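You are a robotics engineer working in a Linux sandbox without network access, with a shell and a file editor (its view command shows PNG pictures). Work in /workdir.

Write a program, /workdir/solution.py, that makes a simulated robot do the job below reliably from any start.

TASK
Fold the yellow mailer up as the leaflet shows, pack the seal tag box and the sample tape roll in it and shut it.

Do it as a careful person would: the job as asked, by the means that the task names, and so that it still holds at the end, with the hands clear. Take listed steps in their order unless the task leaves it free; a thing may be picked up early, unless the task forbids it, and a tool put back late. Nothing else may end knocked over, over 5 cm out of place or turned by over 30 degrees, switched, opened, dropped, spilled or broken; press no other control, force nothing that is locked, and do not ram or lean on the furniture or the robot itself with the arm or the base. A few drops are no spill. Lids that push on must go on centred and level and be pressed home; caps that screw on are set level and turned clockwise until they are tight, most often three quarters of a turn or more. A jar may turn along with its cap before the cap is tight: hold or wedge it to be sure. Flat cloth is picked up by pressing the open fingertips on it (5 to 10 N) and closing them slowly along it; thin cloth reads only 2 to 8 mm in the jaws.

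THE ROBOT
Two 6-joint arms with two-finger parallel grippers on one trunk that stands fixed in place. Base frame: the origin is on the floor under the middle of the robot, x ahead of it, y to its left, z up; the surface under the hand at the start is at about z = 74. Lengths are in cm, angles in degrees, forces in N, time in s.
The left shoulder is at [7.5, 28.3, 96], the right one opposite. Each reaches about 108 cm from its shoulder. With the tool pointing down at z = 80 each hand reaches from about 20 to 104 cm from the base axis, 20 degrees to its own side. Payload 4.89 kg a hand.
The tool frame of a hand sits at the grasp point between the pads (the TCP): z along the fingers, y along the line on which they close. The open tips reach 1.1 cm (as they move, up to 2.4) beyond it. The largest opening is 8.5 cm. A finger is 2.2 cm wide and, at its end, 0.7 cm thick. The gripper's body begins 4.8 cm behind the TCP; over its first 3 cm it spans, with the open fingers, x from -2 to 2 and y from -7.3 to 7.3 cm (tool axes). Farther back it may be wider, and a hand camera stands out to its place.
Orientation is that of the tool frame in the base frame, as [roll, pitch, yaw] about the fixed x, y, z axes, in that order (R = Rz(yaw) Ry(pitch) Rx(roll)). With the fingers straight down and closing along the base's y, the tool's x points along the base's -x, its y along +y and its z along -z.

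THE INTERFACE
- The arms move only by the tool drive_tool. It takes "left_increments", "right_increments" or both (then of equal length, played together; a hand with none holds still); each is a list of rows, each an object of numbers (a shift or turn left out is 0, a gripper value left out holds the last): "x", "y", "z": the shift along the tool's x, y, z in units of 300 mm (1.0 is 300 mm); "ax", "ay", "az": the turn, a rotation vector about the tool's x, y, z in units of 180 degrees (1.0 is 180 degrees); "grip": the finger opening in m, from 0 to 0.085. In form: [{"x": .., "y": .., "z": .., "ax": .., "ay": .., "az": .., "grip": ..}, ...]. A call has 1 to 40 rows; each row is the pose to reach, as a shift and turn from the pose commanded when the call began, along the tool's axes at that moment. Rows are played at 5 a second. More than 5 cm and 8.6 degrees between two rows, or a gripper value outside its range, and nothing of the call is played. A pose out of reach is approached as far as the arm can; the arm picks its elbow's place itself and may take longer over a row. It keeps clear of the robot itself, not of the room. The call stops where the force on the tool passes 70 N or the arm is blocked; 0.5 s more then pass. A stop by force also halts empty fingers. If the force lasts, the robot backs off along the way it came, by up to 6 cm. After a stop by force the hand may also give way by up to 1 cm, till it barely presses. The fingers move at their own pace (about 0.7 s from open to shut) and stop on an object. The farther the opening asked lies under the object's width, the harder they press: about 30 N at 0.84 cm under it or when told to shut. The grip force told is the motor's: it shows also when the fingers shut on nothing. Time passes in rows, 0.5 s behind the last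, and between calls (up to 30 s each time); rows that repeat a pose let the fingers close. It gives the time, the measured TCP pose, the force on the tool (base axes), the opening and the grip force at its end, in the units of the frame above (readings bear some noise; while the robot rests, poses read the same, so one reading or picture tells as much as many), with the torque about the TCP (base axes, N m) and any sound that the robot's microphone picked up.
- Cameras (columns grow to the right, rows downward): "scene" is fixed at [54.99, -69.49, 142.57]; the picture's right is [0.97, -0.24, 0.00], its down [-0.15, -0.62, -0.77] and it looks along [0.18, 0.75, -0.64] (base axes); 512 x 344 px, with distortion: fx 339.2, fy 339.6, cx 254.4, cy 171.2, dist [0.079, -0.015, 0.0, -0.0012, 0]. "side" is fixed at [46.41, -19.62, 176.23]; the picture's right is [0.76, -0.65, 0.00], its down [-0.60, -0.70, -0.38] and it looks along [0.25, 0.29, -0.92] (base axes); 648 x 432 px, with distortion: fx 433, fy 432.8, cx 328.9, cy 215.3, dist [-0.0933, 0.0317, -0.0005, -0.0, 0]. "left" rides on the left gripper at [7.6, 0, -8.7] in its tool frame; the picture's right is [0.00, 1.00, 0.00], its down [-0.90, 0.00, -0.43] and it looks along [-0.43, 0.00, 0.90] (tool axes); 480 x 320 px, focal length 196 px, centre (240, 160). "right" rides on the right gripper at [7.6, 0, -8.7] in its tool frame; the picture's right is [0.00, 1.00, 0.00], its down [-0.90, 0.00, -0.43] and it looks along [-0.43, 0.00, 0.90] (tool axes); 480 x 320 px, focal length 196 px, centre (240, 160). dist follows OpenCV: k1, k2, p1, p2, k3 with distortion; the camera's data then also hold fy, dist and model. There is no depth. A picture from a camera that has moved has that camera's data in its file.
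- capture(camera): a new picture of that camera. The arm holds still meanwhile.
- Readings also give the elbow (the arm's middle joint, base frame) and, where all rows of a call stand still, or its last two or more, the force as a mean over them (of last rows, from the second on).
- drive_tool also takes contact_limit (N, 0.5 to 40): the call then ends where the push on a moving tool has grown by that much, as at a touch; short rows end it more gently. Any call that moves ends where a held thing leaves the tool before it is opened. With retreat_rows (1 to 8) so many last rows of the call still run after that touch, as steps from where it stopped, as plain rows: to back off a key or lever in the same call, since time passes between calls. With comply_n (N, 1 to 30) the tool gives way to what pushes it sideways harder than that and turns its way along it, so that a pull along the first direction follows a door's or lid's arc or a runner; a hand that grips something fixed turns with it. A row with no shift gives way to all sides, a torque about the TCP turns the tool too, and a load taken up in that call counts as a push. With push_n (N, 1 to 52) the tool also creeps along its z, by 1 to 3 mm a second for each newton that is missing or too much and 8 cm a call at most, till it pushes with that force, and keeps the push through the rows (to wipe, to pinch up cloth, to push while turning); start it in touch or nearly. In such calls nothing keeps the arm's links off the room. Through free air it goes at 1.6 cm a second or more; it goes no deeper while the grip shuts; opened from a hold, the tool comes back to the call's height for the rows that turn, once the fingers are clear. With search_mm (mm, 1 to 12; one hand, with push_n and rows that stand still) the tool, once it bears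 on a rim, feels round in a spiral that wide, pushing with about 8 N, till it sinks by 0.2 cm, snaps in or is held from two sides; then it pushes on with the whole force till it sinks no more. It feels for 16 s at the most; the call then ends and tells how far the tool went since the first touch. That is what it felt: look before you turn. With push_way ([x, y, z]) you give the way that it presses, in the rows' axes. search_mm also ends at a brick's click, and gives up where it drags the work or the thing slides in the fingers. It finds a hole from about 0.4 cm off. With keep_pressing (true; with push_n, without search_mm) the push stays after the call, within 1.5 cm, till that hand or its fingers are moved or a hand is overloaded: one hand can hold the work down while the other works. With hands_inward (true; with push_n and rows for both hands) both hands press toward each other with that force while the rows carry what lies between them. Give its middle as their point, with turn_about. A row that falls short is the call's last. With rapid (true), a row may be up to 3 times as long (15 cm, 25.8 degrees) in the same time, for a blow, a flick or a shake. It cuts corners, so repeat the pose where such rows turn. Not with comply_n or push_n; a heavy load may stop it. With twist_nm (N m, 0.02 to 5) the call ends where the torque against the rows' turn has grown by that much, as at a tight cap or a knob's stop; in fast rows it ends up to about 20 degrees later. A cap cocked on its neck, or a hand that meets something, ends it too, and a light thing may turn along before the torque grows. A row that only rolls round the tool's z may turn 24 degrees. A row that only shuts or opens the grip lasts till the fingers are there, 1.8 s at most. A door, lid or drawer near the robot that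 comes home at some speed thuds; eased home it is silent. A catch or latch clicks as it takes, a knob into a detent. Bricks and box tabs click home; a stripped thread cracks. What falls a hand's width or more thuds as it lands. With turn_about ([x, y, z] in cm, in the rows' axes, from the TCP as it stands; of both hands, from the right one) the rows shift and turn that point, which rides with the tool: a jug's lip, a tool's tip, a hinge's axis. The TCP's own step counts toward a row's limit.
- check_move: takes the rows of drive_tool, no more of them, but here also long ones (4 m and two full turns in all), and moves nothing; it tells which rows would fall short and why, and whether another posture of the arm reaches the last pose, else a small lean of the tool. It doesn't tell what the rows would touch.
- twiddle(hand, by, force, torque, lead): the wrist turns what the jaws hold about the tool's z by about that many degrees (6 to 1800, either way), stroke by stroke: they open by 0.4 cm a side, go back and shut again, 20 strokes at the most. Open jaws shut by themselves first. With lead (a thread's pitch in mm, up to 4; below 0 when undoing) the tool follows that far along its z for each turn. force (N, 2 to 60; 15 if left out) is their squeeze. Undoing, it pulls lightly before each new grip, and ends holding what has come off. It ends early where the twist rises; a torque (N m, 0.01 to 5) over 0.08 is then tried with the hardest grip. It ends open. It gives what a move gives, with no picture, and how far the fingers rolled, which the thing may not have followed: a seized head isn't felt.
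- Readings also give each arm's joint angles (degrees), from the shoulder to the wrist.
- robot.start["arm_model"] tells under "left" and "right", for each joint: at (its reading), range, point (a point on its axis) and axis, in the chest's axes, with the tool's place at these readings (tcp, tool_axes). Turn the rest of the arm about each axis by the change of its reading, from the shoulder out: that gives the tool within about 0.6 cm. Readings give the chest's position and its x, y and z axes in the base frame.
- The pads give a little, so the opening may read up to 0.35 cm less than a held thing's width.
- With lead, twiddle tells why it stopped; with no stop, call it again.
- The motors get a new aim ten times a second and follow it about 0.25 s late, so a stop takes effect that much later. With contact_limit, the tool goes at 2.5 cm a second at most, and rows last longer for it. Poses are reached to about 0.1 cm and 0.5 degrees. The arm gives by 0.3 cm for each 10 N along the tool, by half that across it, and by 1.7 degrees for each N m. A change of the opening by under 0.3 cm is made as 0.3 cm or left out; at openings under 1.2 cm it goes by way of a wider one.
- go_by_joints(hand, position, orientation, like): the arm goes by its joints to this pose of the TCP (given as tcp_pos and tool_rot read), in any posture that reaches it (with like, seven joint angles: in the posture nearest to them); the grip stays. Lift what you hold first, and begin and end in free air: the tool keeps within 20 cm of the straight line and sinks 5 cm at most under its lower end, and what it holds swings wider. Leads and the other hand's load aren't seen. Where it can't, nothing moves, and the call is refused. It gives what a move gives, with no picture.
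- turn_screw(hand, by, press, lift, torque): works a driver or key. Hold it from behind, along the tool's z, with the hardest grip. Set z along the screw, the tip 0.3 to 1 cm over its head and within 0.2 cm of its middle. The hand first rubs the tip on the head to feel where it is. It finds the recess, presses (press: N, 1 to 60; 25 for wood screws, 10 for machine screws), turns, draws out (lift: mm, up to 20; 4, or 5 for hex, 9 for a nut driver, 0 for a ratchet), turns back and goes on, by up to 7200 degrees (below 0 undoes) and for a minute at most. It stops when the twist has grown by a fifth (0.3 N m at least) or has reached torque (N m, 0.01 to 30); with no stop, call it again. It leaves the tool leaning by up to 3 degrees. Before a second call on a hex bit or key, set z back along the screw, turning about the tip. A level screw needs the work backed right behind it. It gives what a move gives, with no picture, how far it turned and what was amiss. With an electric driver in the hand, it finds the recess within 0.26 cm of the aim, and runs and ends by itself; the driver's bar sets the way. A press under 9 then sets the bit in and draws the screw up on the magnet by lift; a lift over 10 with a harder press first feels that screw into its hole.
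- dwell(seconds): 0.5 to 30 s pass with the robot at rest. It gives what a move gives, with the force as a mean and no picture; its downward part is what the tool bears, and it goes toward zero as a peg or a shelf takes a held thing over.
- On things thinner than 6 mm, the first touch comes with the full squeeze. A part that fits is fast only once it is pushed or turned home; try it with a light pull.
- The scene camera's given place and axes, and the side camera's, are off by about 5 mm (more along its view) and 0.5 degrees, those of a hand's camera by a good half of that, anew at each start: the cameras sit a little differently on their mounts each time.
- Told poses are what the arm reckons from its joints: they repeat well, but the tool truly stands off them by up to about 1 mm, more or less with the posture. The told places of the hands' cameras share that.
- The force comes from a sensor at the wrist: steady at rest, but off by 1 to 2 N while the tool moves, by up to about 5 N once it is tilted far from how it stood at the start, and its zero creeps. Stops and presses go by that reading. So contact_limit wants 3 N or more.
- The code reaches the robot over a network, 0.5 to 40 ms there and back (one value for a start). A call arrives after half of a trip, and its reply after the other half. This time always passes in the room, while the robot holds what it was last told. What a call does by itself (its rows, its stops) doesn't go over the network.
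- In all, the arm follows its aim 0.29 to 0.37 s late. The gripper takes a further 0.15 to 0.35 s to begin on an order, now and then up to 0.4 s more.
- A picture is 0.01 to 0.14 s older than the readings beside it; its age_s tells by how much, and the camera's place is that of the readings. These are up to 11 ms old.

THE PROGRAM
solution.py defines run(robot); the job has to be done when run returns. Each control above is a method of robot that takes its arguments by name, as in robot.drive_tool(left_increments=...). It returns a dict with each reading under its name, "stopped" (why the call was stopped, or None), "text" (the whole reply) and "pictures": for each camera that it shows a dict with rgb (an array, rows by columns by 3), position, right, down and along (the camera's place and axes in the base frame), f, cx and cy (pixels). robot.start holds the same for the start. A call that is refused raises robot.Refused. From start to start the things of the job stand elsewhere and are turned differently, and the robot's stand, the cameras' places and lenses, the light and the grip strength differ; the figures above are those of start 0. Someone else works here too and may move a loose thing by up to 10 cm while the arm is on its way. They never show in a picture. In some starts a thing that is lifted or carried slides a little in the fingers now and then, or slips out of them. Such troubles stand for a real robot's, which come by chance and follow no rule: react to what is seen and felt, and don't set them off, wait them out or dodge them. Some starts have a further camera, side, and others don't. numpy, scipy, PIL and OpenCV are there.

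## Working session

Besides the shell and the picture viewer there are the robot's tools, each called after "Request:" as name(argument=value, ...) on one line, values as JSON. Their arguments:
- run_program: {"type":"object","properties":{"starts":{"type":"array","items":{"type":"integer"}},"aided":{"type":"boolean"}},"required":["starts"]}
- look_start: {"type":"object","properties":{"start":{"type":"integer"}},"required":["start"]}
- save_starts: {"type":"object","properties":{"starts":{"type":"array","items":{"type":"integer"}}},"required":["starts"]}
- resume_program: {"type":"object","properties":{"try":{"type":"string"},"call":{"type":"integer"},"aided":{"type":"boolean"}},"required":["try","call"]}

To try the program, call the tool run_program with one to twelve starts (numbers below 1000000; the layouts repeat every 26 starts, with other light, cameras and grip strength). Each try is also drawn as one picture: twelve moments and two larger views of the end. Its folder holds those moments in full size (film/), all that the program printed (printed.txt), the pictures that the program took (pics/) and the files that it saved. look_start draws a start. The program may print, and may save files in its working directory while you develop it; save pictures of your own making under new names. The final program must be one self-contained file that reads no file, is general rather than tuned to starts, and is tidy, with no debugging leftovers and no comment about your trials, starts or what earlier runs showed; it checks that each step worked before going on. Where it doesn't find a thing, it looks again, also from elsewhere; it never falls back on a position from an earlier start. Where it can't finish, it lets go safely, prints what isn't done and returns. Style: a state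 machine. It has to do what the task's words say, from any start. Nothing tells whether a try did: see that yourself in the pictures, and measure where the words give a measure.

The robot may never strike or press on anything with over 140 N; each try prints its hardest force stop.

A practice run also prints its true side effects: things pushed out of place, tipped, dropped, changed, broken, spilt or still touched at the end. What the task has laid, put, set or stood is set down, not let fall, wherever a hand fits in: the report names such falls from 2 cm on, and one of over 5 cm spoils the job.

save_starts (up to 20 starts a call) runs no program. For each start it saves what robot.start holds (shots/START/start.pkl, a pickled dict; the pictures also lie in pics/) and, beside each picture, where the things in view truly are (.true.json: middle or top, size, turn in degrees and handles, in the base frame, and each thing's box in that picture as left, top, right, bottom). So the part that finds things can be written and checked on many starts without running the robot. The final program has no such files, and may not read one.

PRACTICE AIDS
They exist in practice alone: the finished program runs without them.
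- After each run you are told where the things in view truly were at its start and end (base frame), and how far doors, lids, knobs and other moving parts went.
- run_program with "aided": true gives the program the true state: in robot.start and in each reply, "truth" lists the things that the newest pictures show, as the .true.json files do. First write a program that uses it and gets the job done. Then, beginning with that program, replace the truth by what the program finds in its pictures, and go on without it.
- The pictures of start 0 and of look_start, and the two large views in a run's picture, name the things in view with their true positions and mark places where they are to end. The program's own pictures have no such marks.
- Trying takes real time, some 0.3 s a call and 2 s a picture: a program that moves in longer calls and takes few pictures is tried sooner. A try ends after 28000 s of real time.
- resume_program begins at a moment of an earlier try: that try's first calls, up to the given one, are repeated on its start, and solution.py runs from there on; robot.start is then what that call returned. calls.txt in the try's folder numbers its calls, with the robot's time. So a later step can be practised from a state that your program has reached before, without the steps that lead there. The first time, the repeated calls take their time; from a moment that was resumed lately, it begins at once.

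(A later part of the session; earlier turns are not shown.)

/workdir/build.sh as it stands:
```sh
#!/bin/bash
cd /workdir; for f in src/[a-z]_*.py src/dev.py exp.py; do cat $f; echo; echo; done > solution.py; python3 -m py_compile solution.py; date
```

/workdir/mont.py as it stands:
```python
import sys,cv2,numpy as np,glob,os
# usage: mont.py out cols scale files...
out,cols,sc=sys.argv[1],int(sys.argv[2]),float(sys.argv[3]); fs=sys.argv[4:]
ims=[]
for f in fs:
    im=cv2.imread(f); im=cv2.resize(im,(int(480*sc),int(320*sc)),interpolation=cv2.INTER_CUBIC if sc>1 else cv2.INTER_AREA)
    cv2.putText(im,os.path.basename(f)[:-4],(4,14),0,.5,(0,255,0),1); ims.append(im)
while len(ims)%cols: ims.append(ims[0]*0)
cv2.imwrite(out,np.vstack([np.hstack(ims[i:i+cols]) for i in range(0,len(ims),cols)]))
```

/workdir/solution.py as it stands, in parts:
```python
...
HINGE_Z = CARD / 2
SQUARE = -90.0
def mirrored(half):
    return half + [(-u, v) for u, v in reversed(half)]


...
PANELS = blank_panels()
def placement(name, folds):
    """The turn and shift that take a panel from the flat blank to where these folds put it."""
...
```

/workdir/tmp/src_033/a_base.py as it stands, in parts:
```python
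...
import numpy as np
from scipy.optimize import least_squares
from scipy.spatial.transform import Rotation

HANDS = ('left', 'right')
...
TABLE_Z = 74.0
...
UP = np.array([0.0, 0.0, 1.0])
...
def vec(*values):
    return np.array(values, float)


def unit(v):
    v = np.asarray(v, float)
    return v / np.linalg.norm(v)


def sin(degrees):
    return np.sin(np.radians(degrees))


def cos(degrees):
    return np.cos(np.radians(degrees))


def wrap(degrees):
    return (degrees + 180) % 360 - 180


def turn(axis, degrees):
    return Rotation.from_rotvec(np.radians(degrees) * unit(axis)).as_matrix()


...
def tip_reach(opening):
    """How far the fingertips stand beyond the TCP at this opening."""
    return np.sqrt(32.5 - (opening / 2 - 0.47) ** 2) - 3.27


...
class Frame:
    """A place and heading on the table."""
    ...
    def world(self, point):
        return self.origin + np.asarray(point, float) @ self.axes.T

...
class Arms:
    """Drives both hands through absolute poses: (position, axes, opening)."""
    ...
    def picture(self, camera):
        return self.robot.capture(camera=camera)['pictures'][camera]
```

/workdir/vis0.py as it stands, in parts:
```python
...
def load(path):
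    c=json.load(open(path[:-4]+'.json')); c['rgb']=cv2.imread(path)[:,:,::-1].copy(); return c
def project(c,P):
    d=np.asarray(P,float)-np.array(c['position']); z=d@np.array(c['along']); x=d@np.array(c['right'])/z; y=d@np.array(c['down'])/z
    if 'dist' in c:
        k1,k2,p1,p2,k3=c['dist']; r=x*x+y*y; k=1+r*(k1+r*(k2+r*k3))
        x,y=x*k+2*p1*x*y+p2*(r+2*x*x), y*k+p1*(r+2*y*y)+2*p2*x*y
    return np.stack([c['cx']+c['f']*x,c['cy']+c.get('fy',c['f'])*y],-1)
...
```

View /workdir/runs/033_start17/film.png

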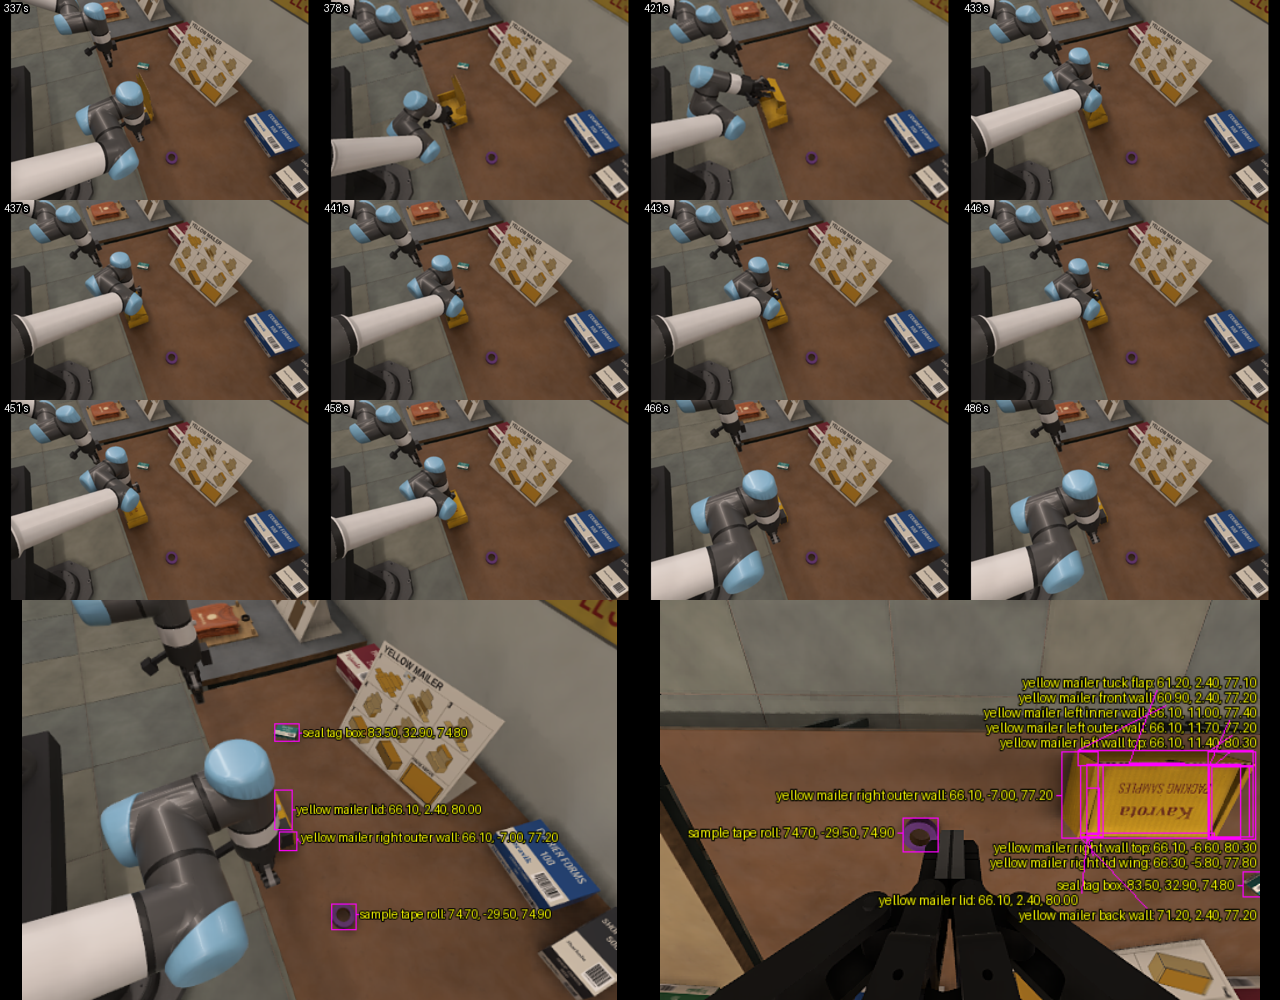

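```bash
cd /workdir
cat vis0.py; python3 - <<'E'
import json,glob,pickle,numpy as np
P=json.load(open('/workdir/tmp/poses.json'))
for s in range(26):
    T={}
    for f in glob.glob(f'/workdir/shots/{s}/pics/*.true.json'):
        j=json.load(open(f))
        for t in (j['things'] if isinstance(j,dict) else j): T[t['name']]=t
    st=pickle.load(open(f'/workdir/shots/{s}/start.pkl','rb'))
    b=T.get('seal tag box',{}); r=T.get('sample tape roll',{})
    p=P[str(s)] if isinstance(P,dict) else P[s]
    print(s,np.round(p,1),'box',b.get('centre'),b.get('yaw'),b.get('size'),'roll',r.get('centre'),r.get('size'),len(st['pictures']),np.round(st['pictures']['scene']['position']), np.round(st['pictures']['side']['position']) if 'side' in st['pictures'] else '')
E
```

```text
import numpy as np, cv2, json, pickle
def load(path):
    c=json.load(open(path[:-4]+'.json')); c['rgb']=cv2.imread(path)[:,:,::-1].copy(); return c
def project(c,P):
    d=np.asarray(P,float)-np.array(c['position']); z=d@np.array(c['along']); x=d@np.array(c['right'])/z; y=d@np.array(c['down'])/z
    if 'dist' in c:
        k1,k2,p1,p2,k3=c['dist']; r=x*x+y*y; k=1+r*(k1+r*(k2+r*k3))
        x,y=x*k+2*p1*x*y+p2*(r+2*x*x), y*k+p1*(r+2*y*y)+2*p2*x*y
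    return np.stack([c['cx']+c['f']*x,c['cy']+c.get('fy',c['f'])*y],-1)
def rectify(c,pose,ur,vr,s,z=74.3,o=0.5):
    a=np.radians(pose[2]); U,V=np.meshgrid(np.arange(ur[0],ur[1],1/s),np.arange(vr[1],vr[0],-1/s))
    P=np.stack([pose[0]+U*np.cos(a)-V*np.sin(a),pose[1]+U*np.sin(a)+V*np.cos(a),U*0+z],-1)
    q=(project(c,P)-o).astype(np.float32)
    return cv2.remap(c['rgb'],q[...,0],q[...,1],cv2.INTER_CUBIC)
0 [  67.     7.3 -106.6] box [75.3, 41.8, 74.8] -149.0 [7.2, 4.6, 1.7] roll [71.8, -32.8, 74.9] [5.6, 5.6, 1.8] 4 [ 55. -69. 143.] [ 46. -20. 176.]
1 [ 68.1   4.6 -41.1] box [61.6, 48.3, 74.8] 116.0 [7.2, 4.6, 1.7] roll [65.3, -21.6, 74.9] [5.6, 5.6, 1.8] 4 [  20. -113.  192.] [ 52.  36. 181.]
2 [ 76.5  -6.3 -15.4] box [66.7, 21.6, 74.8] 174.0 [7.2, 4.6, 1.7] roll [76.9, -40.6, 74.9] [5.6, 5.6, 1.8] 4 [ 76.  68. 144.] [ 55.  10. 181.]
3 [ 73.3  -8.9 -78.5] box [73.0, 28.2, 74.8] -47.0 [7.2, 4.6, 1.7] roll [68.5, -37.7, 74.9] [5.6, 5.6, 1.8] 4 [  8. -90. 220.] [ 65.  -3. 185.]
4 [ 83.9  -5.9 144.7] box [82.4, 17.3, 74.8] -120.0 [7.2, 4.6, 1.7] roll [81.6, -37.2, 74.9] [5.6, 5.6, 1.8] 4 [ 74.  59. 146.] [ 63. -12. 177.]
5 [ 77.2  -4.5 -74.7] box [77.6, 25.3, 74.8] 12.0 [7.2, 4.6, 1.7] roll [71.8, -25.3, 74.9] [5.6, 5.6, 1.8] 4 [ 67. -61. 158.] [ 55.   6. 178.]
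6 [ 74.1   2.  -44.5] box [69.9, 32.3, 74.8] -127.0 [7.2, 4.6, 1.7] roll [70.5, -27.2, 74.9] [5.6, 5.6, 1.8] 4 [ 60. -54. 158.] [ 48.   6. 176.]
7 [ 76.7 -15.1  22.3] box [71.9, 43.0, 74.8] 92.0 [7.2, 4.6, 1.7] roll [64.9, -37.1, 74.9] [5.6, 5.6, 1.8] 4 [ 61. 107. 172.] [ 55.  47. 215.]
8 [77.6 -4.9 14.5] box [71.7, 31.8, 74.8] -39.0 [7.2, 4.6, 1.7] roll [85.1, -30.2, 74.9] [5.6, 5.6, 1.8] 4 [ 64. -52. 160.] [ 65.  24. 176.]
9 [ 74.7   5.9 -72.8] box [66.5, 47.0, 74.8] -109.0 [7.2, 4.6, 1.7] roll [59.7, -0.8, 74.9] [5.6, 5.6, 1.8] 4 [ 56.  71. 164.] [ 60.   9. 181.]
10 [ 77.7   3.8 161.2] box [60.7, 23.7, 74.8] 106.0 [7.2, 4.6, 1.7] roll [58.9, -20.0, 74.9] [5.6, 5.6, 1.8] 4 [116. -43. 151.] [ 60.  -0. 180.]
11 [ 76.4 -10.6   5.7] box [67.7, 37.1, 74.8] 180.0 [7.2, 4.6, 1.7] roll [74.6, -32.2, 74.9] [5.6, 5.6, 1.8] 4 [ 26. 101. 154.] [ 60.   5. 182.]
12 [  78.4  -12.3 -121.1] box [81.1, 35.4, 74.8] -113.0 [7.2, 4.6, 1.7] roll [79.1, -41.1, 74.9] [5.6, 5.6, 1.8] 4 [ 48.  43. 169.] [ 62. -16. 185.]
13 [ 77.6 -13.7  15. ] box [71.1, 24.8, 74.8] 4.0 [7.2, 4.6, 1.7] roll [68.7, -35.5, 74.9] [5.6, 5.6, 1.8] 4 [  8.  36. 190.] [ 64. -14. 183.]
14 [78.9 -8.1 41.7] box [72.6, 24.1, 74.8] -99.0 [7.2, 4.6, 1.7] roll [72.0, -37.2, 74.9] [5.6, 5.6, 1.8] 4 [  42. -112.  158.] [ 63.  -2. 184.]
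15 [ 78.1   6.  -21.4] box [68.0, 34.6, 74.8] 118.0 [7.2, 4.6, 1.7] roll [81.6, -19.7, 74.9] [5.6, 5.6, 1.8] 4 [ 68.  84. 136.] [ 70.  18. 180.]
16 [  77.3    0.6 -142.7] box [71.7, 28.0, 74.8] 50.0 [7.2, 4.6, 1.7] roll [72.0, -41.9, 74.9] [5.6, 5.6, 1.8] 4 [ 46.  59. 149.] [ 60. -27. 181.]
17 [ 73.3   2.7 -92.7] box [83.5, 32.9, 74.8] -37.0 [7.2, 4.6, 1.7] roll [74.7, -29.5, 74.9] [5.6, 5.6, 1.8] 4 [ 57. -54. 162.] [ 80.   9. 182.]
18 [ 77.   -3.5 -51.8] box [78.9, 32.7, 74.8] -6.0 [7.2, 4.6, 1.7] roll [72.4, -32.1, 74.9] [5.6, 5.6, 1.8] 4 [ 61.  54. 160.] [ 54. -11. 176.]
19 [  78.     8.  -102.8] box [68.1, 27.9, 74.8] 145.0 [7.2, 4.6, 1.7] roll [78.1, -21.2, 74.9] [5.6, 5.6, 1.8] 4 [ 60. -86. 162.] [ 57.   6. 191.]
20 [ 72.1 -21.9 -54.6] box [73.3, 15.3, 74.8] 178.0 [7.2, 4.6, 1.7] roll [69.4, -49.7, 74.9] [5.6, 5.6, 1.8] 4 [  70. -100.  141.] [ 57. -29. 184.]
21 [ 78.4  -7.1 -40.5] box [81.9, 35.5, 74.8] -163.0 [7.2, 4.6, 1.7] roll [74.1, -26.4, 74.9] [5.6, 5.6, 1.8] 4 [133. -37. 148.] [ 58. -18. 176.]
22 [ 69.5 -23.5 -23.3] box [61.6, 10.1, 74.8] -50.0 [7.2, 4.6, 1.7] roll [66.5, -45.5, 74.9] [5.6, 5.6, 1.8] 4 [ 15.  83. 153.] [ 38. -22. 182.]
23 [ 76.6 -15.7 -39.7] box [78.0, 20.3, 74.8] 121.0 [7.2, 4.6, 1.7] roll [73.4, -45.1, 74.9] [5.6, 5.6, 1.8] 4 [ 69.  64. 140.] [ 54. -21. 178.]
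24 [  78.5    7.2 -160.8] box [82.0, 35.7, 74.8] 46.0 [7.2, 4.6, 1.7] roll [79.3, -34.6, 74.9] [5.6, 5.6, 1.8] 4 [ 51. -60. 166.] [ 34.  -3. 226.]
25 [  65.3    2.2 -107.1] box [65.7, 29.8, 74.8] 55.0 [7.2, 4.6, 1.7] roll [78.1, -29.2, 74.9] [5.6, 5.6, 1.8] 4 [ 45.  98. 159.] [ 56. -12. 177.]
```

```bash
cd /workdir && python3 - <<'E'
import cv2,numpy as np,pickle,vis0
ims=[]
for s in range(26):
    st=pickle.load(open(f'shots/{s}/start.pkl','rb')); out=[]
    im=cv2.resize(st['pictures']['left']['rgb'][:,:,::-1],(300,200),interpolation=cv2.INTER_AREA); cv2.putText(im,str(s),(4,14),0,.5,(0,255,0),1); ims.append(im)
for s in (0,1,2,3):
    st=pickle.load(open(f'shots/{s}/start.pkl','rb')); ims.append(cv2.resize(st['pictures']['right']['rgb'][:,:,::-1],(300,200),interpolation=cv2.INTER_AREA))
cv2.imwrite('tmp/m.png',np.vstack([np.hstack(ims[i:i+5]) for i in range(0,30,5)]))
print({k:(v if k!='rgb' else v.shape) for k,v in st['pictures']['left'].items()})
print({k:(v if k!='rgb' else v.shape) for k,v in st['pictures']['side'].items()})
E
```

```text
{'position': array([ 44.32,  20.97, 107.71]), 'right': array([-4.e-04,  1.e+00,  4.e-04]), 'down': array([9.030e-01, 3.000e-04, 4.296e-01]), 'along': array([ 4.296e-01,  5.000e-04, -9.030e-01]), 'f': 195.8, 'cx': 240.0, 'cy': 160.0, 'age_s': 0.066, 'rgb': (320, 480, 3)}
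{'position': array([ 65.16,  -2.65, 184.57]), 'right': array([-0.6887, -0.725 ,  0.    ]), 'down': array([-0.7225,  0.6863, -0.0834]), 'along': array([ 0.0605, -0.0575, -0.9965]), 'f': 472.3, 'cx': 328.9, 'cy': 215.3, 'fy': 472.1, 'dist': array([-0.0933,  0.0317, -0.0005, -0.    ,  0.    ]), 'model': 'radial', 'age_s': 0.067, 'rgb': (432, 648, 3)}
```

View /workdir/tmp/m.png

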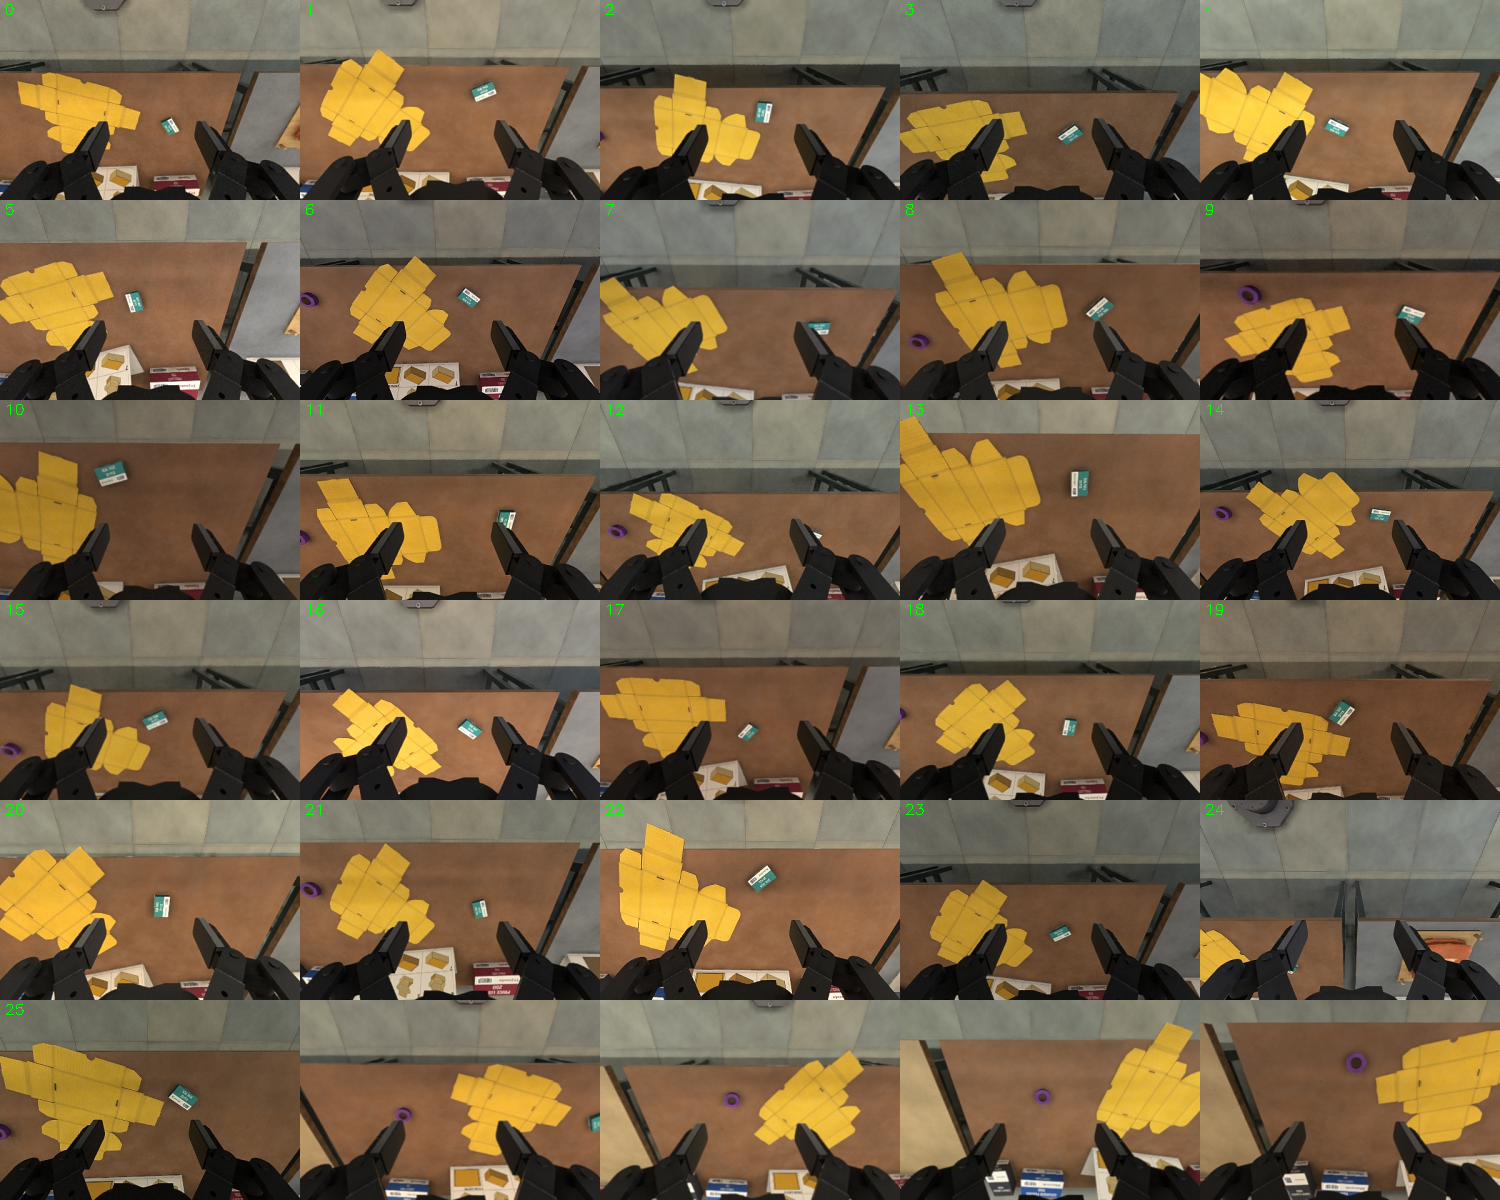

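```bash
cd /workdir && cat > tmp/col.py <<'E'
import cv2,numpy as np,pickle,json,glob,sys
sys.path.insert(0,'/workdir'); import vis0
P=json.load(open('/workdir/tmp/poses.json'))
def truth(s):
    T={}
    for f in glob.glob(f'/workdir/shots/{s}/pics/*.true.json'):
        j=json.load(open(f))
        for t in (j['things'] if isinstance(j,dict) else j): T[t['name']]=t
    return T
def samp(c,pts):
    q=np.round(vis0.project(c,pts)-.5).astype(int); ok=(q[:,0]>=0)&(q[:,0]<480)&(q[:,1]>=0)&(q[:,1]<190)
    return c['rgb'][q[ok,1],q[ok,0]].astype(float)
def st(x):
    if len(x)<5: return ' '*24
    m=np.median(x,0); return '%3d %3d %3d rg%5.2f gb%5.2f'%(*m,np.log(m[0]/m[1]),np.log(m[1]/m[2]))
if __name__=='__main__':
  for s in range(26):
    S=pickle.load(open(f'/workdir/shots/{s}/start.pkl','rb')); p=P[str(s)] if isinstance(P,dict) else P[s]; T=truth(s)
    g=np.random.default_rng(0).uniform(-1,1,(200,2)); o=np.ones((200,1))
    for h,n in (('left','seal tag box'),('right','sample tape roll')):
        c=S['pictures'][h]; ce=np.array(T[n]['centre'])
        y=samp(c,np.c_[g*5+p[:2],74.3*o]); a=g[:,0]*np.pi; ring=np.c_[np.cos(a),np.sin(a)]
        t=samp(c,np.c_[ring*6.5+ce[:2],74*o]); i=samp(c,np.c_[ring*(2.2 if h=='right' else 1)+ce[:2],75.7*o]); fl=c['rgb'][10:40,100:380].reshape(-1,3); gr=c['rgb'][270:290,100:130].reshape(-1,3)
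        if s%2==0 or s==13: print('%2d %s Y'%(s,h[0]),st(y),'| T',st(t),'| I',st(i),'| F',st(fl),'| G',np.median(gr,0))
E
python3 tmp/col.py; python3 mont.py tmp/m.png 3 1 runs/031_start17/pics/{337_left,353_left,354_right}.png runs/026_start17/pics/{174_left,175_right,160_right}.png
```

```text
 0 l Y 243 184  56 rg 0.28 gb 1.19 | T 141  98  67 rg 0.36 gb 0.38 | I                          | F 138 135 119 rg 0.02 gb 0.13 | G [25. 25. 23.]
 0 r Y 244 184  56 rg 0.28 gb 1.19 | T 145 100  67 rg 0.37 gb 0.40 | I 118  67 124 rg 0.57 gb-0.62 | F 136 131 114 rg 0.04 gb 0.14 | G [26. 24. 22.]
 2 l Y                          | T 138 102  73 rg 0.30 gb 0.33 | I 129 169 162 rg-0.27 gb 0.04 | F 126 128 114 rg-0.02 gb 0.12 | G [19. 19. 17.]
 2 r Y 227 183  59 rg 0.22 gb 1.13 | T 137 100  70 rg 0.31 gb 0.36 | I 111  63 127 rg 0.57 gb-0.70 | F 126 128 114 rg-0.02 gb 0.12 | G [21. 20. 18.]
 4 l Y 255 213  72 rg 0.18 gb 1.09 | T 153 112  78 rg 0.31 gb 0.36 | I                          | F 148 151 132 rg-0.02 gb 0.13 | G [21. 22. 20.]
 4 r Y                          | T 154 108  75 rg 0.35 gb 0.36 | I                          | F 140 137 120 rg 0.02 gb 0.13 | G [20. 19. 17.]
 6 l Y 214 164  55 rg 0.27 gb 1.09 | T 115  82  61 rg 0.34 gb 0.30 | I 129 181 175 rg-0.34 gb 0.03 | F 115 112 104 rg 0.03 gb 0.07 | G [16. 15. 14.]
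 6 r Y 186 147  49 rg 0.24 gb 1.10 | T 105  77  57 rg 0.31 gb 0.30 | I  88  50 105 rg 0.57 gb-0.74 | F  97  99  93 rg-0.02 gb 0.06 | G [12. 12. 11.]
 8 l Y 201 153  47 rg 0.27 gb 1.18 | T 106  75  52 rg 0.35 gb 0.37 | I 145 172 156 rg-0.17 gb 0.10 | F 118 116 103 rg 0.02 gb 0.12 | G [30. 28. 26.]
 8 r Y 194 143  44 rg 0.30 gb 1.17 | T                          | I                          | F 116 112  98 rg 0.04 gb 0.13 | G [19.5 17.  15.5]
10 l Y 174 131  39 rg 0.28 gb 1.21 | T  90  63  44 rg 0.36 gb 0.36 | I 111 132 123 rg-0.17 gb 0.07 | F 108 104  91 rg 0.04 gb 0.13 | G [23. 20. 18.]
10 r Y 200 155  49 rg 0.25 gb 1.15 | T 111  80  57 rg 0.33 gb 0.34 | I 126  91 133 rg 0.33 gb-0.38 | F 120  86  63 rg 0.33 gb 0.31 | G [29. 26. 24.]
12 l Y                          | T                          | I                          | F 135 137 122 rg-0.01 gb 0.12 | G [30. 29. 28.]
12 r Y 206 154  43 rg 0.29 gb 1.28 | T 118  80  52 rg 0.39 gb 0.43 | I 102  54 102 rg 0.64 gb-0.64 | F 122 117  97 rg 0.04 gb 0.19 | G [25. 23. 18.]
13 l Y 195 148  44 rg 0.28 gb 1.21 | T 109  77  53 rg 0.35 gb 0.36 | I 107 137 126 rg-0.25 gb 0.08 | F 140 138 120 rg 0.01 gb 0.14 | G [32.  30.  26.5]
13 r Y 178 133  40 rg 0.29 gb 1.21 | T 100  69  48 rg 0.37 gb 0.36 | I  90  49  95 rg 0.61 gb-0.66 | F 120 115 102 rg 0.04 gb 0.12 | G [29. 27. 24.]
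14 l Y 204 157  50 rg 0.26 gb 1.14 | T 116  82  58 rg 0.35 gb 0.35 | I  94 150 140 rg-0.47 gb 0.07 | F 122 121 108 rg 0.01 gb 0.11 | G [18. 18. 18.]
14 r Y 193 149  46 rg 0.26 gb 1.18 | T 107  76  54 rg 0.34 gb 0.34 | I  91  52 101 rg 0.56 gb-0.67 | F 104 103  92 rg 0.01 gb 0.11 | G [18. 18. 17.]
16 l Y                          | T 165 116  83 rg 0.35 gb 0.33 | I                          | F 150 146 132 rg 0.03 gb 0.10 | G [28. 27. 27.]
16 r Y 250 205  82 rg 0.20 gb 0.91 | T 156 110  78 rg 0.35 gb 0.34 | I 135  74 147 rg 0.60 gb-0.69 | F 143 140 129 rg 0.02 gb 0.08 | G [23. 23. 23.]
18 l Y 220 173  54 rg 0.24 gb 1.16 | T 130  94  65 rg 0.32 gb 0.37 | I                          | F 124 123 107 rg 0.01 gb 0.14 | G [16. 16. 14.]
18 r Y                          | T 149 103  68 rg 0.37 gb 0.42 | I                          | F 126 120 100 rg 0.05 gb 0.18 | G [21. 19. 15.]
20 l Y 246 185  55 rg 0.28 gb 1.21 | T 139  98  66 rg 0.35 gb 0.40 | I 152 191 166 rg-0.23 gb 0.14 | F 153 149 128 rg 0.03 gb 0.15 | G [41. 39. 35.]
20 r Y 213 165  48 rg 0.26 gb 1.23 | T 125  89  61 rg 0.34 gb 0.38 | I                          | F 127 129 114 rg-0.02 gb 0.12 | G [32. 32. 29.]
22 l Y 251 196  65 rg 0.25 gb 1.10 | T 130  91  64 rg 0.36 gb 0.35 | I  83 127 112 rg-0.43 gb 0.13 | F 152 146 125 rg 0.04 gb 0.16 | G [33. 29. 25.]
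22 r Y 222 176  57 rg 0.23 gb 1.13 | T 128  90  62 rg 0.35 gb 0.37 | I 108  59 119 rg 0.60 gb-0.70 | F 133 131 116 rg 0.02 gb 0.12 | G [29. 27. 23.]
24 l Y                          | T                          | I                          | F 125 127 116 rg-0.02 gb 0.09 | G [30. 30. 31.]
24 r Y 188 148  47 rg 0.24 gb 1.15 | T 111  80  55 rg 0.33 gb 0.37 | I                          | F 115 118 108 rg-0.03 gb 0.09 | G [23. 23. 23.]
```

View /workdir/tmp/m.png

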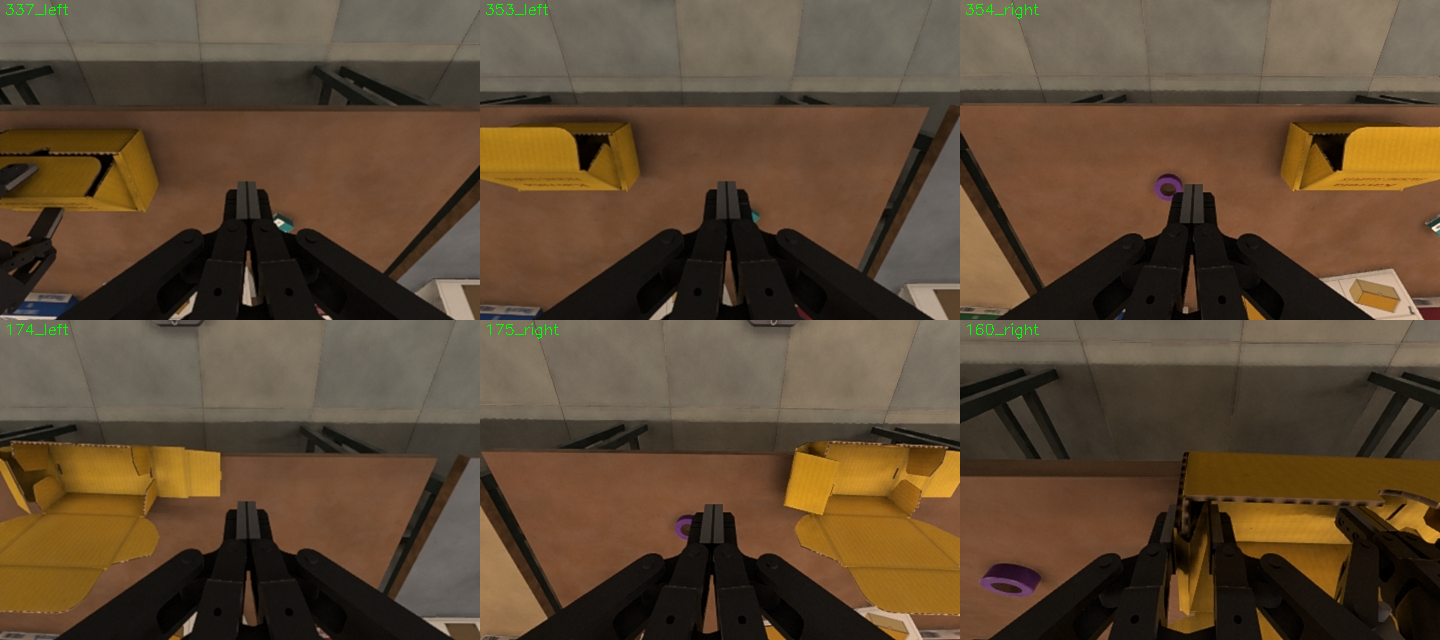

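```bash
cd /workdir
python3 - <<'E'
s=open('/workdir/src/a_base.py').read()
s=s.replace("    return Rotation.from_rotvec(np.radians(degrees) * unit(axis)).as_matrix()","    return cv2.Rodrigues(np.radians(degrees) * unit(axis))[0]")
s=s.replace("from scipy.optimize import least_squares\n","")
s=s.replace("import cv2\n","from itertools import product\n\nimport cv2\n")
open('/workdir/src/a_base.py','w').write(s)
E
cat > src/c_vision.py <<'E'
def hand_parts(opening, own):
    """Boxes, in the tool's axes, that enclose a hand; its own camera sees only the fingers."""
    half, tip = opening / 2, tip_reach(opening)
    parts = []
    for side in (-1, 1):
        parts += [((-1.2, 1.2), (side * (half - 0.1), side * (half + 1.0)), (tip - 4, tip + 0.1)),
                  ((-1.4, 1.4), (side * (half - 0.6), side * (half + 3.4)), (tip - 7, tip - 3.3)),
                  ((-2, 2), (0, side * 7.5), (-9, -4.5))]
    if not own:
        parts += [((-6.5, 10), (-4.6, 4.6), (-12, -7.8))]
        parts += [((-5, 5), (-5, 5), (z - 8, z)) for z in (-8, -16, -24)]
    return [np.array(list(product(*part))) for part in parts]


def filled(polygons, shape):
    mask = np.zeros(shape, np.uint8)
    for polygon in polygons:
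        cv2.fillPoly(mask, [np.round(np.clip(polygon, -3000, 3000) * 8).astype(np.int32)], 1, shift=3)
    return mask > 0


def sample(image, pixels):
    pixels = pixels.astype(np.float32)
    return cv2.remap(image.astype(np.float32), pixels[..., 0], pixels[..., 1], cv2.INTER_LINEAR)


def grown(mask, pixels):
    return cv2.dilate(mask.astype(np.uint8), np.ones((2 * pixels + 1,) * 2, np.uint8)) > 0


class View:
    """A picture of a hand's camera, split into the colours that matter."""

    def __init__(self, hand, picture, mount, hands):
        self.hand, self.mount = hand, mount
        self.position = np.array(picture['position'], float)
        self.axes = np.array([picture[key] for key in ('right', 'down', 'along')], float)
        self.focal, self.centre = picture['f'], vec(picture['cx'], picture['cy']) - 0.5
        red, green, blue = cv2.split(cv2.GaussianBlur(np.asarray(picture['rgb'], np.float32), (0, 0), 0.7) + 2)
        self.size = red.shape
        self.light = np.log(red + green)
        self.known = ~grown(self.hidden_by(hands), 2)
        self.contrast = {'yellow': green - 2 * blue, 'cool': blue - 0.75 * red, 'brown': red - 1.2 * green}
        cool = (self.contrast['cool'] > 0) & (blue > 25)
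        self.colour = {'yellow': (self.contrast['yellow'] > 0) & (red < 1.7 * green) & (red > green), 'cool': cool,
                       'teal': cool & (green > 1.2 * red) & (green < 1.35 * blue) & (blue < 1.25 * green),
                       'purple': cool & (blue > 1.35 * green) & (red > 1.2 * green),
                       'brown': (self.contrast['brown'] > 0) & (green < 1.8 * blue) & (green > 1.1 * blue)}

    def hidden_by(self, hands):
        hulls = []
        for hand, (position, axes, opening) in hands.items():
            for part in hand_parts(opening, hand == self.hand):
                corners = position + part @ axes.T
                if ((corners - self.position) @ self.axes[2]).min() > 1.5:
                    hulls.append(cv2.convexHull(self.project(corners).astype(np.float32))[:, 0])
        return filled(hulls, self.size)

    def camera(self, mount=None):
        """The camera's place and axes, given how it sits off its mount: three shifts, three turns."""
        mount = self.mount if mount is None else mount
        return self.position + mount[:3] @ self.axes, cv2.Rodrigues(np.radians(mount[3:]))[0] @ self.axes

    def project(self, points, mount=None):
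        position, axes = self.camera(mount)
        local = (points - position) @ axes.T
        return self.centre + self.focal * local[..., :2] / np.maximum(local[..., 2:], 1.0)

    def rays(self, pixels):
        slopes = (np.asarray(pixels, float) - self.centre) / self.focal
        return np.concatenate([slopes, np.ones_like(slopes[..., :1])], axis=-1) @ self.camera()[1]

    def ground(self, pixels, height=0.0):
        """Where these pixels' rays meet a level plane this far above the table."""
        position, rays = self.camera()[0], self.rays(pixels)
        return position + rays * (TABLE_Z + height - position[2]) / np.minimum(rays[..., 2:], -0.05)

    def patches(self, colour, height):
        """Each patch of this colour: its area in square cm and its middle, were it at this height."""
        mask = self.colour[colour] & self.known
        count, labels, stats, middles = cv2.connectedComponentsWithStats(grown(mask, 2).astype(np.uint8))
        for k in range(1, count):
            a, b, c = self.ground(middles[k] + np.array([[0, 0], [1, 0], [0, 1]]), height)
            yield (mask & (labels == k)).sum() * np.linalg.norm(np.cross(b - a, c - a)), a


def rim_gaps(view, colour, polygons, reach):
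    """Places on the outline of these polygons, and how far outward of each the colour ends."""
    first = np.concatenate(polygons)
    ends = np.cumsum([len(polygon) for polygon in polygons])
    following = np.concatenate([np.roll(np.arange(end - len(p), end), -1) for end, p in zip(ends, polygons)])
    sides = first[following] - first
    lengths = np.linalg.norm(sides, axis=1) + 1e-9
    counts = np.clip(np.round(lengths / 4), 1, 60).astype(int)
    index = np.repeat(np.arange(len(first)), counts)
    share = np.concatenate([(np.arange(count) + 0.5) / count for count in counts])[:, None]
    points = first[index] + share * sides[index]
    normals = (sides[:, ::-1] * (1, -1) / lengths[:, None])[index]
    mask = filled(polygons, view.size)
    around = sample(mask, points[:, None] + vec(-4, -2, 2, 4)[:, None] * normals[:, None])
    outward = around[:, :2].mean(1) - around[:, 2:].mean(1)
    normals *= np.sign(outward)[:, None]
    offsets = np.arange(-reach - 2.5, reach + 2.6, 0.5)
    line = points[:, None] + offsets[:, None] * normals[:, None]
    level, known = sample(view.contrast[colour], line), sample(view.known, line) > 0.99
    inner, here, after, outer = level[:, :-10], level[:, 5:-5], level[:, 6:-4], level[:, 10:]
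    middle = (inner + outer) / 2
    drops = (inner > 0) & (outer < 0) & (here >= middle) & (np.c_[here[:, 1:] < middle[:, 1:], after[:, -1] < 0])
    drops &= known[:, :-10] & known[:, 10:]
    row, best = np.arange(len(points)), np.where(drops, np.abs(offsets[5:-5]), np.inf).argmin(1)
    part = np.clip((here - middle)[row, best] / np.maximum((here - after)[row, best], 1e-3), 0, 1)
    good = drops[row, best] & (np.abs(outward) > 0.85)
    return index[good], following[index][good], share[good], normals[good], (offsets[5:-5][best] + part / 2)[good]


def align(views, colour, outline, start, slack, reaches):
    """Varies the values till outline(values, view) lies on the colour's rim in all views."""
    start, slack = np.array(start, float), np.array(slack, float)
    values = start.copy()
    for reach in reaches:
        slopes, gaps = [], []
        for view in views:
            polygons = outline(values, view)
            first, second, share, normals, gap = rim_gaps(view, colour, polygons, reach)
            moves = np.array([np.concatenate(outline(values + nudge, view)) - np.concatenate(polygons)
                              for nudge in np.diag(slack / 1000)]) * 1000
            slopes.append(((moves[:, first] * (1 - share) + moves[:, second] * share) * normals).sum(2).T)
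            gaps.append(gap)
        slopes, gaps = np.concatenate(slopes), np.concatenate(gaps)
        change = np.zeros(len(values))
        for _ in range(5):
            weighted = slopes.T / (1 + (4 * (gaps - slopes @ change) / reach) ** 2) / reach
            change = np.linalg.solve(weighted @ slopes + np.eye(len(values)), weighted @ gaps + (start - values) / slack)
        values += change * slack
    return values


def agreement(views, colour, outline, values):
    """The share of the thing's outline and of the colour around it that coincide, where they can be seen."""
    both = either = 0
    for view in views:
        drawn = filled(outline(values, view), view.size)
        seen = view.colour[colour] & view.known & grown(drawn, max(3, int(np.sqrt(drawn.sum()) / 4)))
        both += (seen & drawn).sum()
        either += (seen | drawn & view.known).sum()
    return both / max(either, 50)


def mailer_faces(frame, folds, eye):
    """The corners of each panel's face that is turned to the eye."""
    faces = []
    for name, (_, _, _, corners) in PANELS.items():
        axes, shift = placement(name, folds)
        corners = frame.world(np.array(corners) @ axes[:, :2].T + HINGE_Z * axes[:, 2] + shift)
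        normal = frame.axes @ axes[:, 2]
        faces.append(corners + HINGE_Z * np.tanh(10 * normal @ unit(eye - corners[0])) * normal)
    return faces


def mailer_outline(folds, free=()):
    """The mailer's outline as a function of x, y, yaw and the angles of the free creases."""
    def outline(values, view, mount=None):
        bent = {**folds, **dict(zip(free, values[3:]))}
        return [view.project(face, mount) for face in mailer_faces(Frame(*values[:3]), bent, view.position)]
    return outline


def fit_mailer(views, guess, folds, free=(), reaches=(12, 8, 5, 3, 3)):
    """Refines a guess of the mailer's place. Gives its frame, the free angles and the agreement."""
    outline = mailer_outline(folds, free)
    start = [guess.x, guess.y, guess.yaw, *(folds.get(name, 0) for name in free)]
    values = align(views, 'yellow', outline, start, [5, 5, 20] + [6] * len(free), reaches)
    return Frame(*values[:3]), dict(zip(free, values[3:])), agreement(views, 'yellow', outline, values)


def search_mailer(views, folds, free=()):
    """Finds the mailer wherever it lies and however it is turned."""
    outline = mailer_outline(folds)

    def middle(masks):
        pixels = [np.argwhere(mask[::3, ::3] & view.known[::3, ::3])[:, ::-1] * 3 for view, mask in zip(views, masks)]
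        points = np.concatenate([view.ground(some) for view, some in zip(views, pixels)])
        return points[:, :2].mean(0) if len(points) > 20 else None
    solid = [grown(~grown(~view.colour['yellow'], 6), 9) & view.colour['yellow'] for view in views]
    target = middle(solid)
    if target is None:
        return None, {}, 0.0
    tries = []
    for yaw in range(-180, 180, 15):
        values = vec(*target, yaw)
        for _ in range(3):
            drawn = middle([filled(outline(values, view), view.size) for view in views])
            values[:2] += 0 if drawn is None else target - drawn
        tries.append((agreement(views, 'yellow', outline, values), Frame(*values)))
    tries.sort(key=lambda entry: -entry[0])
    fits = [fit_mailer(views, frame, folds, free, (20, 20, 12, 8, 5, 3, 3)) for _, frame in tries[:5]]
    return max(fits, key=lambda fit: fit[2])


def calibrate(views, frame):
    """Finds how the cameras sit on their mounts from several views of the flat blank."""
    flat = mailer_outline({})
    own = {hand: slice(3 + 6 * k, 9 + 6 * k) for k, hand in enumerate(HANDS)}
    values = align(views, 'yellow', lambda values, view: flat(values, view, values[own[view.hand]]),
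                   [frame.x, frame.y, frame.yaw] + [0] * 12, [5, 5, 20] + [0.3] * 12, (8, 5, 3, 2, 2))
    return Frame(*values[:3]), {hand: values[own[hand]] for hand in HANDS}


def table_edge(views):
    """The table's front edge as a frame on it, square to it; None where too little of it shows."""
    xs, ys = np.arange(40, 80, 0.1), np.arange(-40.0, 40.0)
    grid = np.stack([*np.meshgrid(xs, ys), np.full((len(ys), len(xs)), TABLE_Z)], axis=-1)
    found = []
    for view in views:
        pixels = view.project(grid)
        brown, level = sample(view.colour['brown'] & view.known, pixels), sample(view.contrast['brown'], pixels)
        floor = sample(view.known & ~view.colour['yellow'], pixels) * (level < 0)
        for y, table, beyond, rise in zip(ys, brown, floor, level):
            k = np.convolve(table > 0.5, np.ones(15), 'valid').argmax()
            if k > 20 and table[k:k + 15].mean() > 0.8 and beyond[k - 20:k - 5].mean() > 0.95:
                found.append((y, xs[k - 8] + 0.1 * (rise[k - 8:k + 8] < rise[[k - 8, k + 8]].mean()).sum() - 0.05))
    if len(found) < 25:
        return None
    y, x = np.array(found).T
    slope, middle = 0.0, np.median(x)
    for width in (2, 1, 0.5, 0.3):
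        slope, middle = np.polyfit(y, x, 1, w=1 / (1 + ((x - middle - slope * y) / width) ** 2))
    return Frame(middle, 0, SQUARE - np.degrees(np.arctan(slope)))


class Item:
    """A thing to pack: an upright prism that is known by its colour."""

    def __init__(self, name, hand, colour, footprint, height):
        self.name, self.hand, self.colour, self.height = name, hand, colour, height
        self.footprint = np.c_[footprint, np.zeros(len(footprint))]
        self.width = np.ptp(self.footprint[:, 0])
        self.radius = np.linalg.norm(self.footprint, axis=1).max()
        self.round = len(footprint) > 4
        self.frame = None

    def outline(self, values, view, floor=0.0):
        bottom = Frame(*values).world(self.footprint) + floor * UP
        low, high = view.project(bottom), view.project(bottom + self.height * UP)
        return [low, high] + [np.array([low[k - 1], low[k], high[k], high[k - 1]]) for k in range(len(low))]

    def find(self, views, floor=0.0):
        """The frame in which it lies flat at this height, or None."""
        def outline(values, view):
            return self.outline(values, view, floor)
        fits = [(0.0, None)]
        for view in views:
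            for area, place in view.patches(self.colour, floor + self.height):
                if 4 < area < 90 and place[0] < 97:
                    for yaw in [0] if self.round else range(0, 180, 30):
                        values = align([view], 'cool', outline, [*place[:2], yaw], [3, 3, 0.01 if self.round else 40],
                                       (10, 8, 6, 4, 3, 2))
                        fits.append((agreement([view], 'cool', outline, values), Frame(*values)))
        score, frame = max(fits, key=lambda fit: fit[0])
        self.score = score
        return frame if score > 0.6 else None


def things_to_pack():
    ring = [(2.8 * cos(angle), 2.8 * sin(angle)) for angle in range(0, 360, 30)]
    return [Item('sample tape roll', 'right', 'purple', ring, 1.8),
            Item('seal tag box', 'left', 'teal', mirrored([(2.3, -3.6), (2.3, 3.6)]), 1.7)]
E
./build.sh; cat > tmp/t1.py <<'E'
import sys,pickle,time,json,numpy as np
sys.path[:0]=['/workdir','/workdir/tmp']
import solution as S; from col import truth,P
for s in range(26):
    st=pickle.load(open(f'/workdir/shots/{s}/start.pkl','rb')); p=P[str(s)] if isinstance(P,dict) else P[s]; T=truth(s)
    class R: start=st
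    a=S.Arms(R); t=time.time()
    V=[S.View(h,st['pictures'][h],np.zeros(6),a.aim) for h in S.HANDS]
    f,_,q=S.search_mailer(V,{}); t1=time.time()-t; e=S.table_edge(V); out=''
    for it in S.things_to_pack():
        g=it.find(V); c=T[it.name]
        out+=' | %.2f '%it.score+(' none' if g is None else '%5.2f %5.2f %5.1f'%(g.x-c['centre'][0],g.y-c['centre'][1],0 if it.round else (g.yaw-c['yaw'])%180-90))
    print('%2d %5.2f %5.2f %5.1f q%.2f %.1fs'%(s,f.x-p[0],f.y-p[1],S.wrap(f.yaw-p[2]),q,t1),'edge',e and '%.2f %.1f'%(e.x,e.yaw),out,'%.1fs'%(time.time()-t))
E
python3 tmp/t1.py
```

```text
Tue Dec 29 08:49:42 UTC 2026
 0 -0.27  0.12   0.1 q0.95 2.2s edge 52.97 -90.5  | 0.81 -0.05 -0.48   0.0 | 0.92  0.45  0.25  -2.1 2.3s
 1  0.20  0.53  -0.1 q0.97 2.2s edge 53.56 -90.0  | 0.78  0.61  0.02   0.0 | 0.83  0.71  0.60  -0.8 2.3s
 2  0.23  0.26  -0.1 q0.97 2.3s edge 58.64 -89.7  | 0.80  0.63 -0.07   0.0 | 0.90  1.08  0.22  -0.4 2.5s
 3 -0.22  0.20   0.2 q0.96 2.7s edge 57.88 -89.1  | 0.71 -0.12  0.16   0.0 | 0.96 -0.13 -0.27   1.0 2.8s
 4  0.07 -0.30   0.0 q0.96 2.1s edge 63.48 -89.5  | 0.67  0.67 -0.32   0.0 | 0.95  0.04 -0.09   0.1 2.3s
 5  0.24 -0.00   0.1 q0.95 2.7s edge 58.52 -90.4  | 0.73  0.35  0.66   0.0 | 0.94  0.35  1.20   0.8 2.8s
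 6  0.20  0.07   0.4 q0.96 2.3s edge 58.42 -90.3  | 0.74  0.63 -0.62   0.0 | 0.96  0.07  0.74   1.0 2.5s
 7 -0.01  0.20   0.3 q0.95 2.0s edge 57.85 -89.4  | 0.75  0.04 -0.02   0.0 | 0.95  0.42  0.47   1.6 2.1s
 8  0.02  0.12   0.6 q0.97 2.4s edge 58.31 -89.9  | 0.75  0.11  0.12   0.0 | 0.91 -0.01  0.24   0.3 2.5s
 9 -0.26  0.12   0.0 q0.96 2.3s edge 53.13 -90.0  | 0.71 -0.15 -0.31   0.0 | 0.93  0.13  0.13   0.7 2.5s
10  0.05 -0.15   0.1 q0.97 1.9s edge 53.90 -90.2  | 0.72  0.05 -0.03   0.0 | 0.95  0.39  0.24  -0.1 2.0s
11 -0.15 -0.20   0.3 q0.96 1.8s edge 53.22 -90.3  | 0.81  0.40 -0.84   0.0 | 0.60  none 1.9s
12 -0.02  0.31  -0.1 q0.96 1.8s edge 63.26 -89.9  | 0.75  0.10  0.48   0.0 | 0.00  none 1.9s
13 -0.24 -0.01   0.0 q0.98 1.9s edge 58.41 -90.0  | 0.71 -0.07  0.15   0.0 | 0.91  0.16 -0.15   0.5 2.0s
14  0.01 -0.09   0.2 q0.96 1.8s edge 63.15 -89.7  | 0.75  0.00 -0.01   0.0 | 0.96  0.11 -0.03  -0.6 2.0s
15 -0.01 -0.06  -0.2 q0.96 1.8s edge 58.16 -89.4  | 0.76  0.67 -0.52   0.0 | 0.96  0.50  0.51  -1.3 2.0s
16 -0.36 -0.27   0.1 q0.96 1.8s edge 58.09 -89.6  | 0.71  0.10 -0.30   0.0 | 0.92 -0.06 -0.23   0.4 1.9s
17  0.12  0.60   0.2 q0.95 1.8s edge 58.22 -90.3  | 0.65  0.51 -0.53   0.0 | 0.89  0.91  0.65   1.0 2.0s
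18  0.11 -0.44   0.2 q0.94 1.8s edge 58.29 -90.6  | 0.63  0.09  0.08   0.0 | 0.83  1.32 -0.26  -1.4 1.9s
19  0.20 -0.56   0.3 q0.93 1.8s edge 57.55 -91.4  | 0.76  0.75 -1.24   0.0 | 0.93  0.41 -0.25  -0.3 1.9s
20 -0.25 -0.07   0.3 q0.96 2.0s edge 57.96 -90.5  | 0.70 -0.12 -0.12   0.0 | 0.88  0.46  0.08   1.1 2.1s
21 -0.34  0.28   0.0 q0.97 2.0s edge 58.33 -90.0  | 0.73 -0.22  0.01   0.0 | 0.88  0.64  0.65  -0.1 2.1s
22  0.14  0.01  -0.2 q0.98 2.0s edge 53.67 -90.1  | 0.70  0.11  0.15   0.0 | 0.91  0.43 -0.03   0.6 2.1s
23  0.02 -0.04   0.0 q0.96 2.0s edge 58.21 -90.3  | 0.66  0.18 -0.09   0.0 | 0.92  0.34 -0.11  -1.5 2.2s
24 -0.25 -0.43   0.1 q0.96 1.6s edge 58.18 -90.3  | 0.00  none | 0.88  0.06 -0.48   1.3 1.7s
25 -0.06 -0.16   0.2 q0.97 1.5s edge 53.52 -89.7  | 0.81 -0.21 -0.12   0.0 | 0.93 -0.13 -0.35  -0.7 1.5s
```

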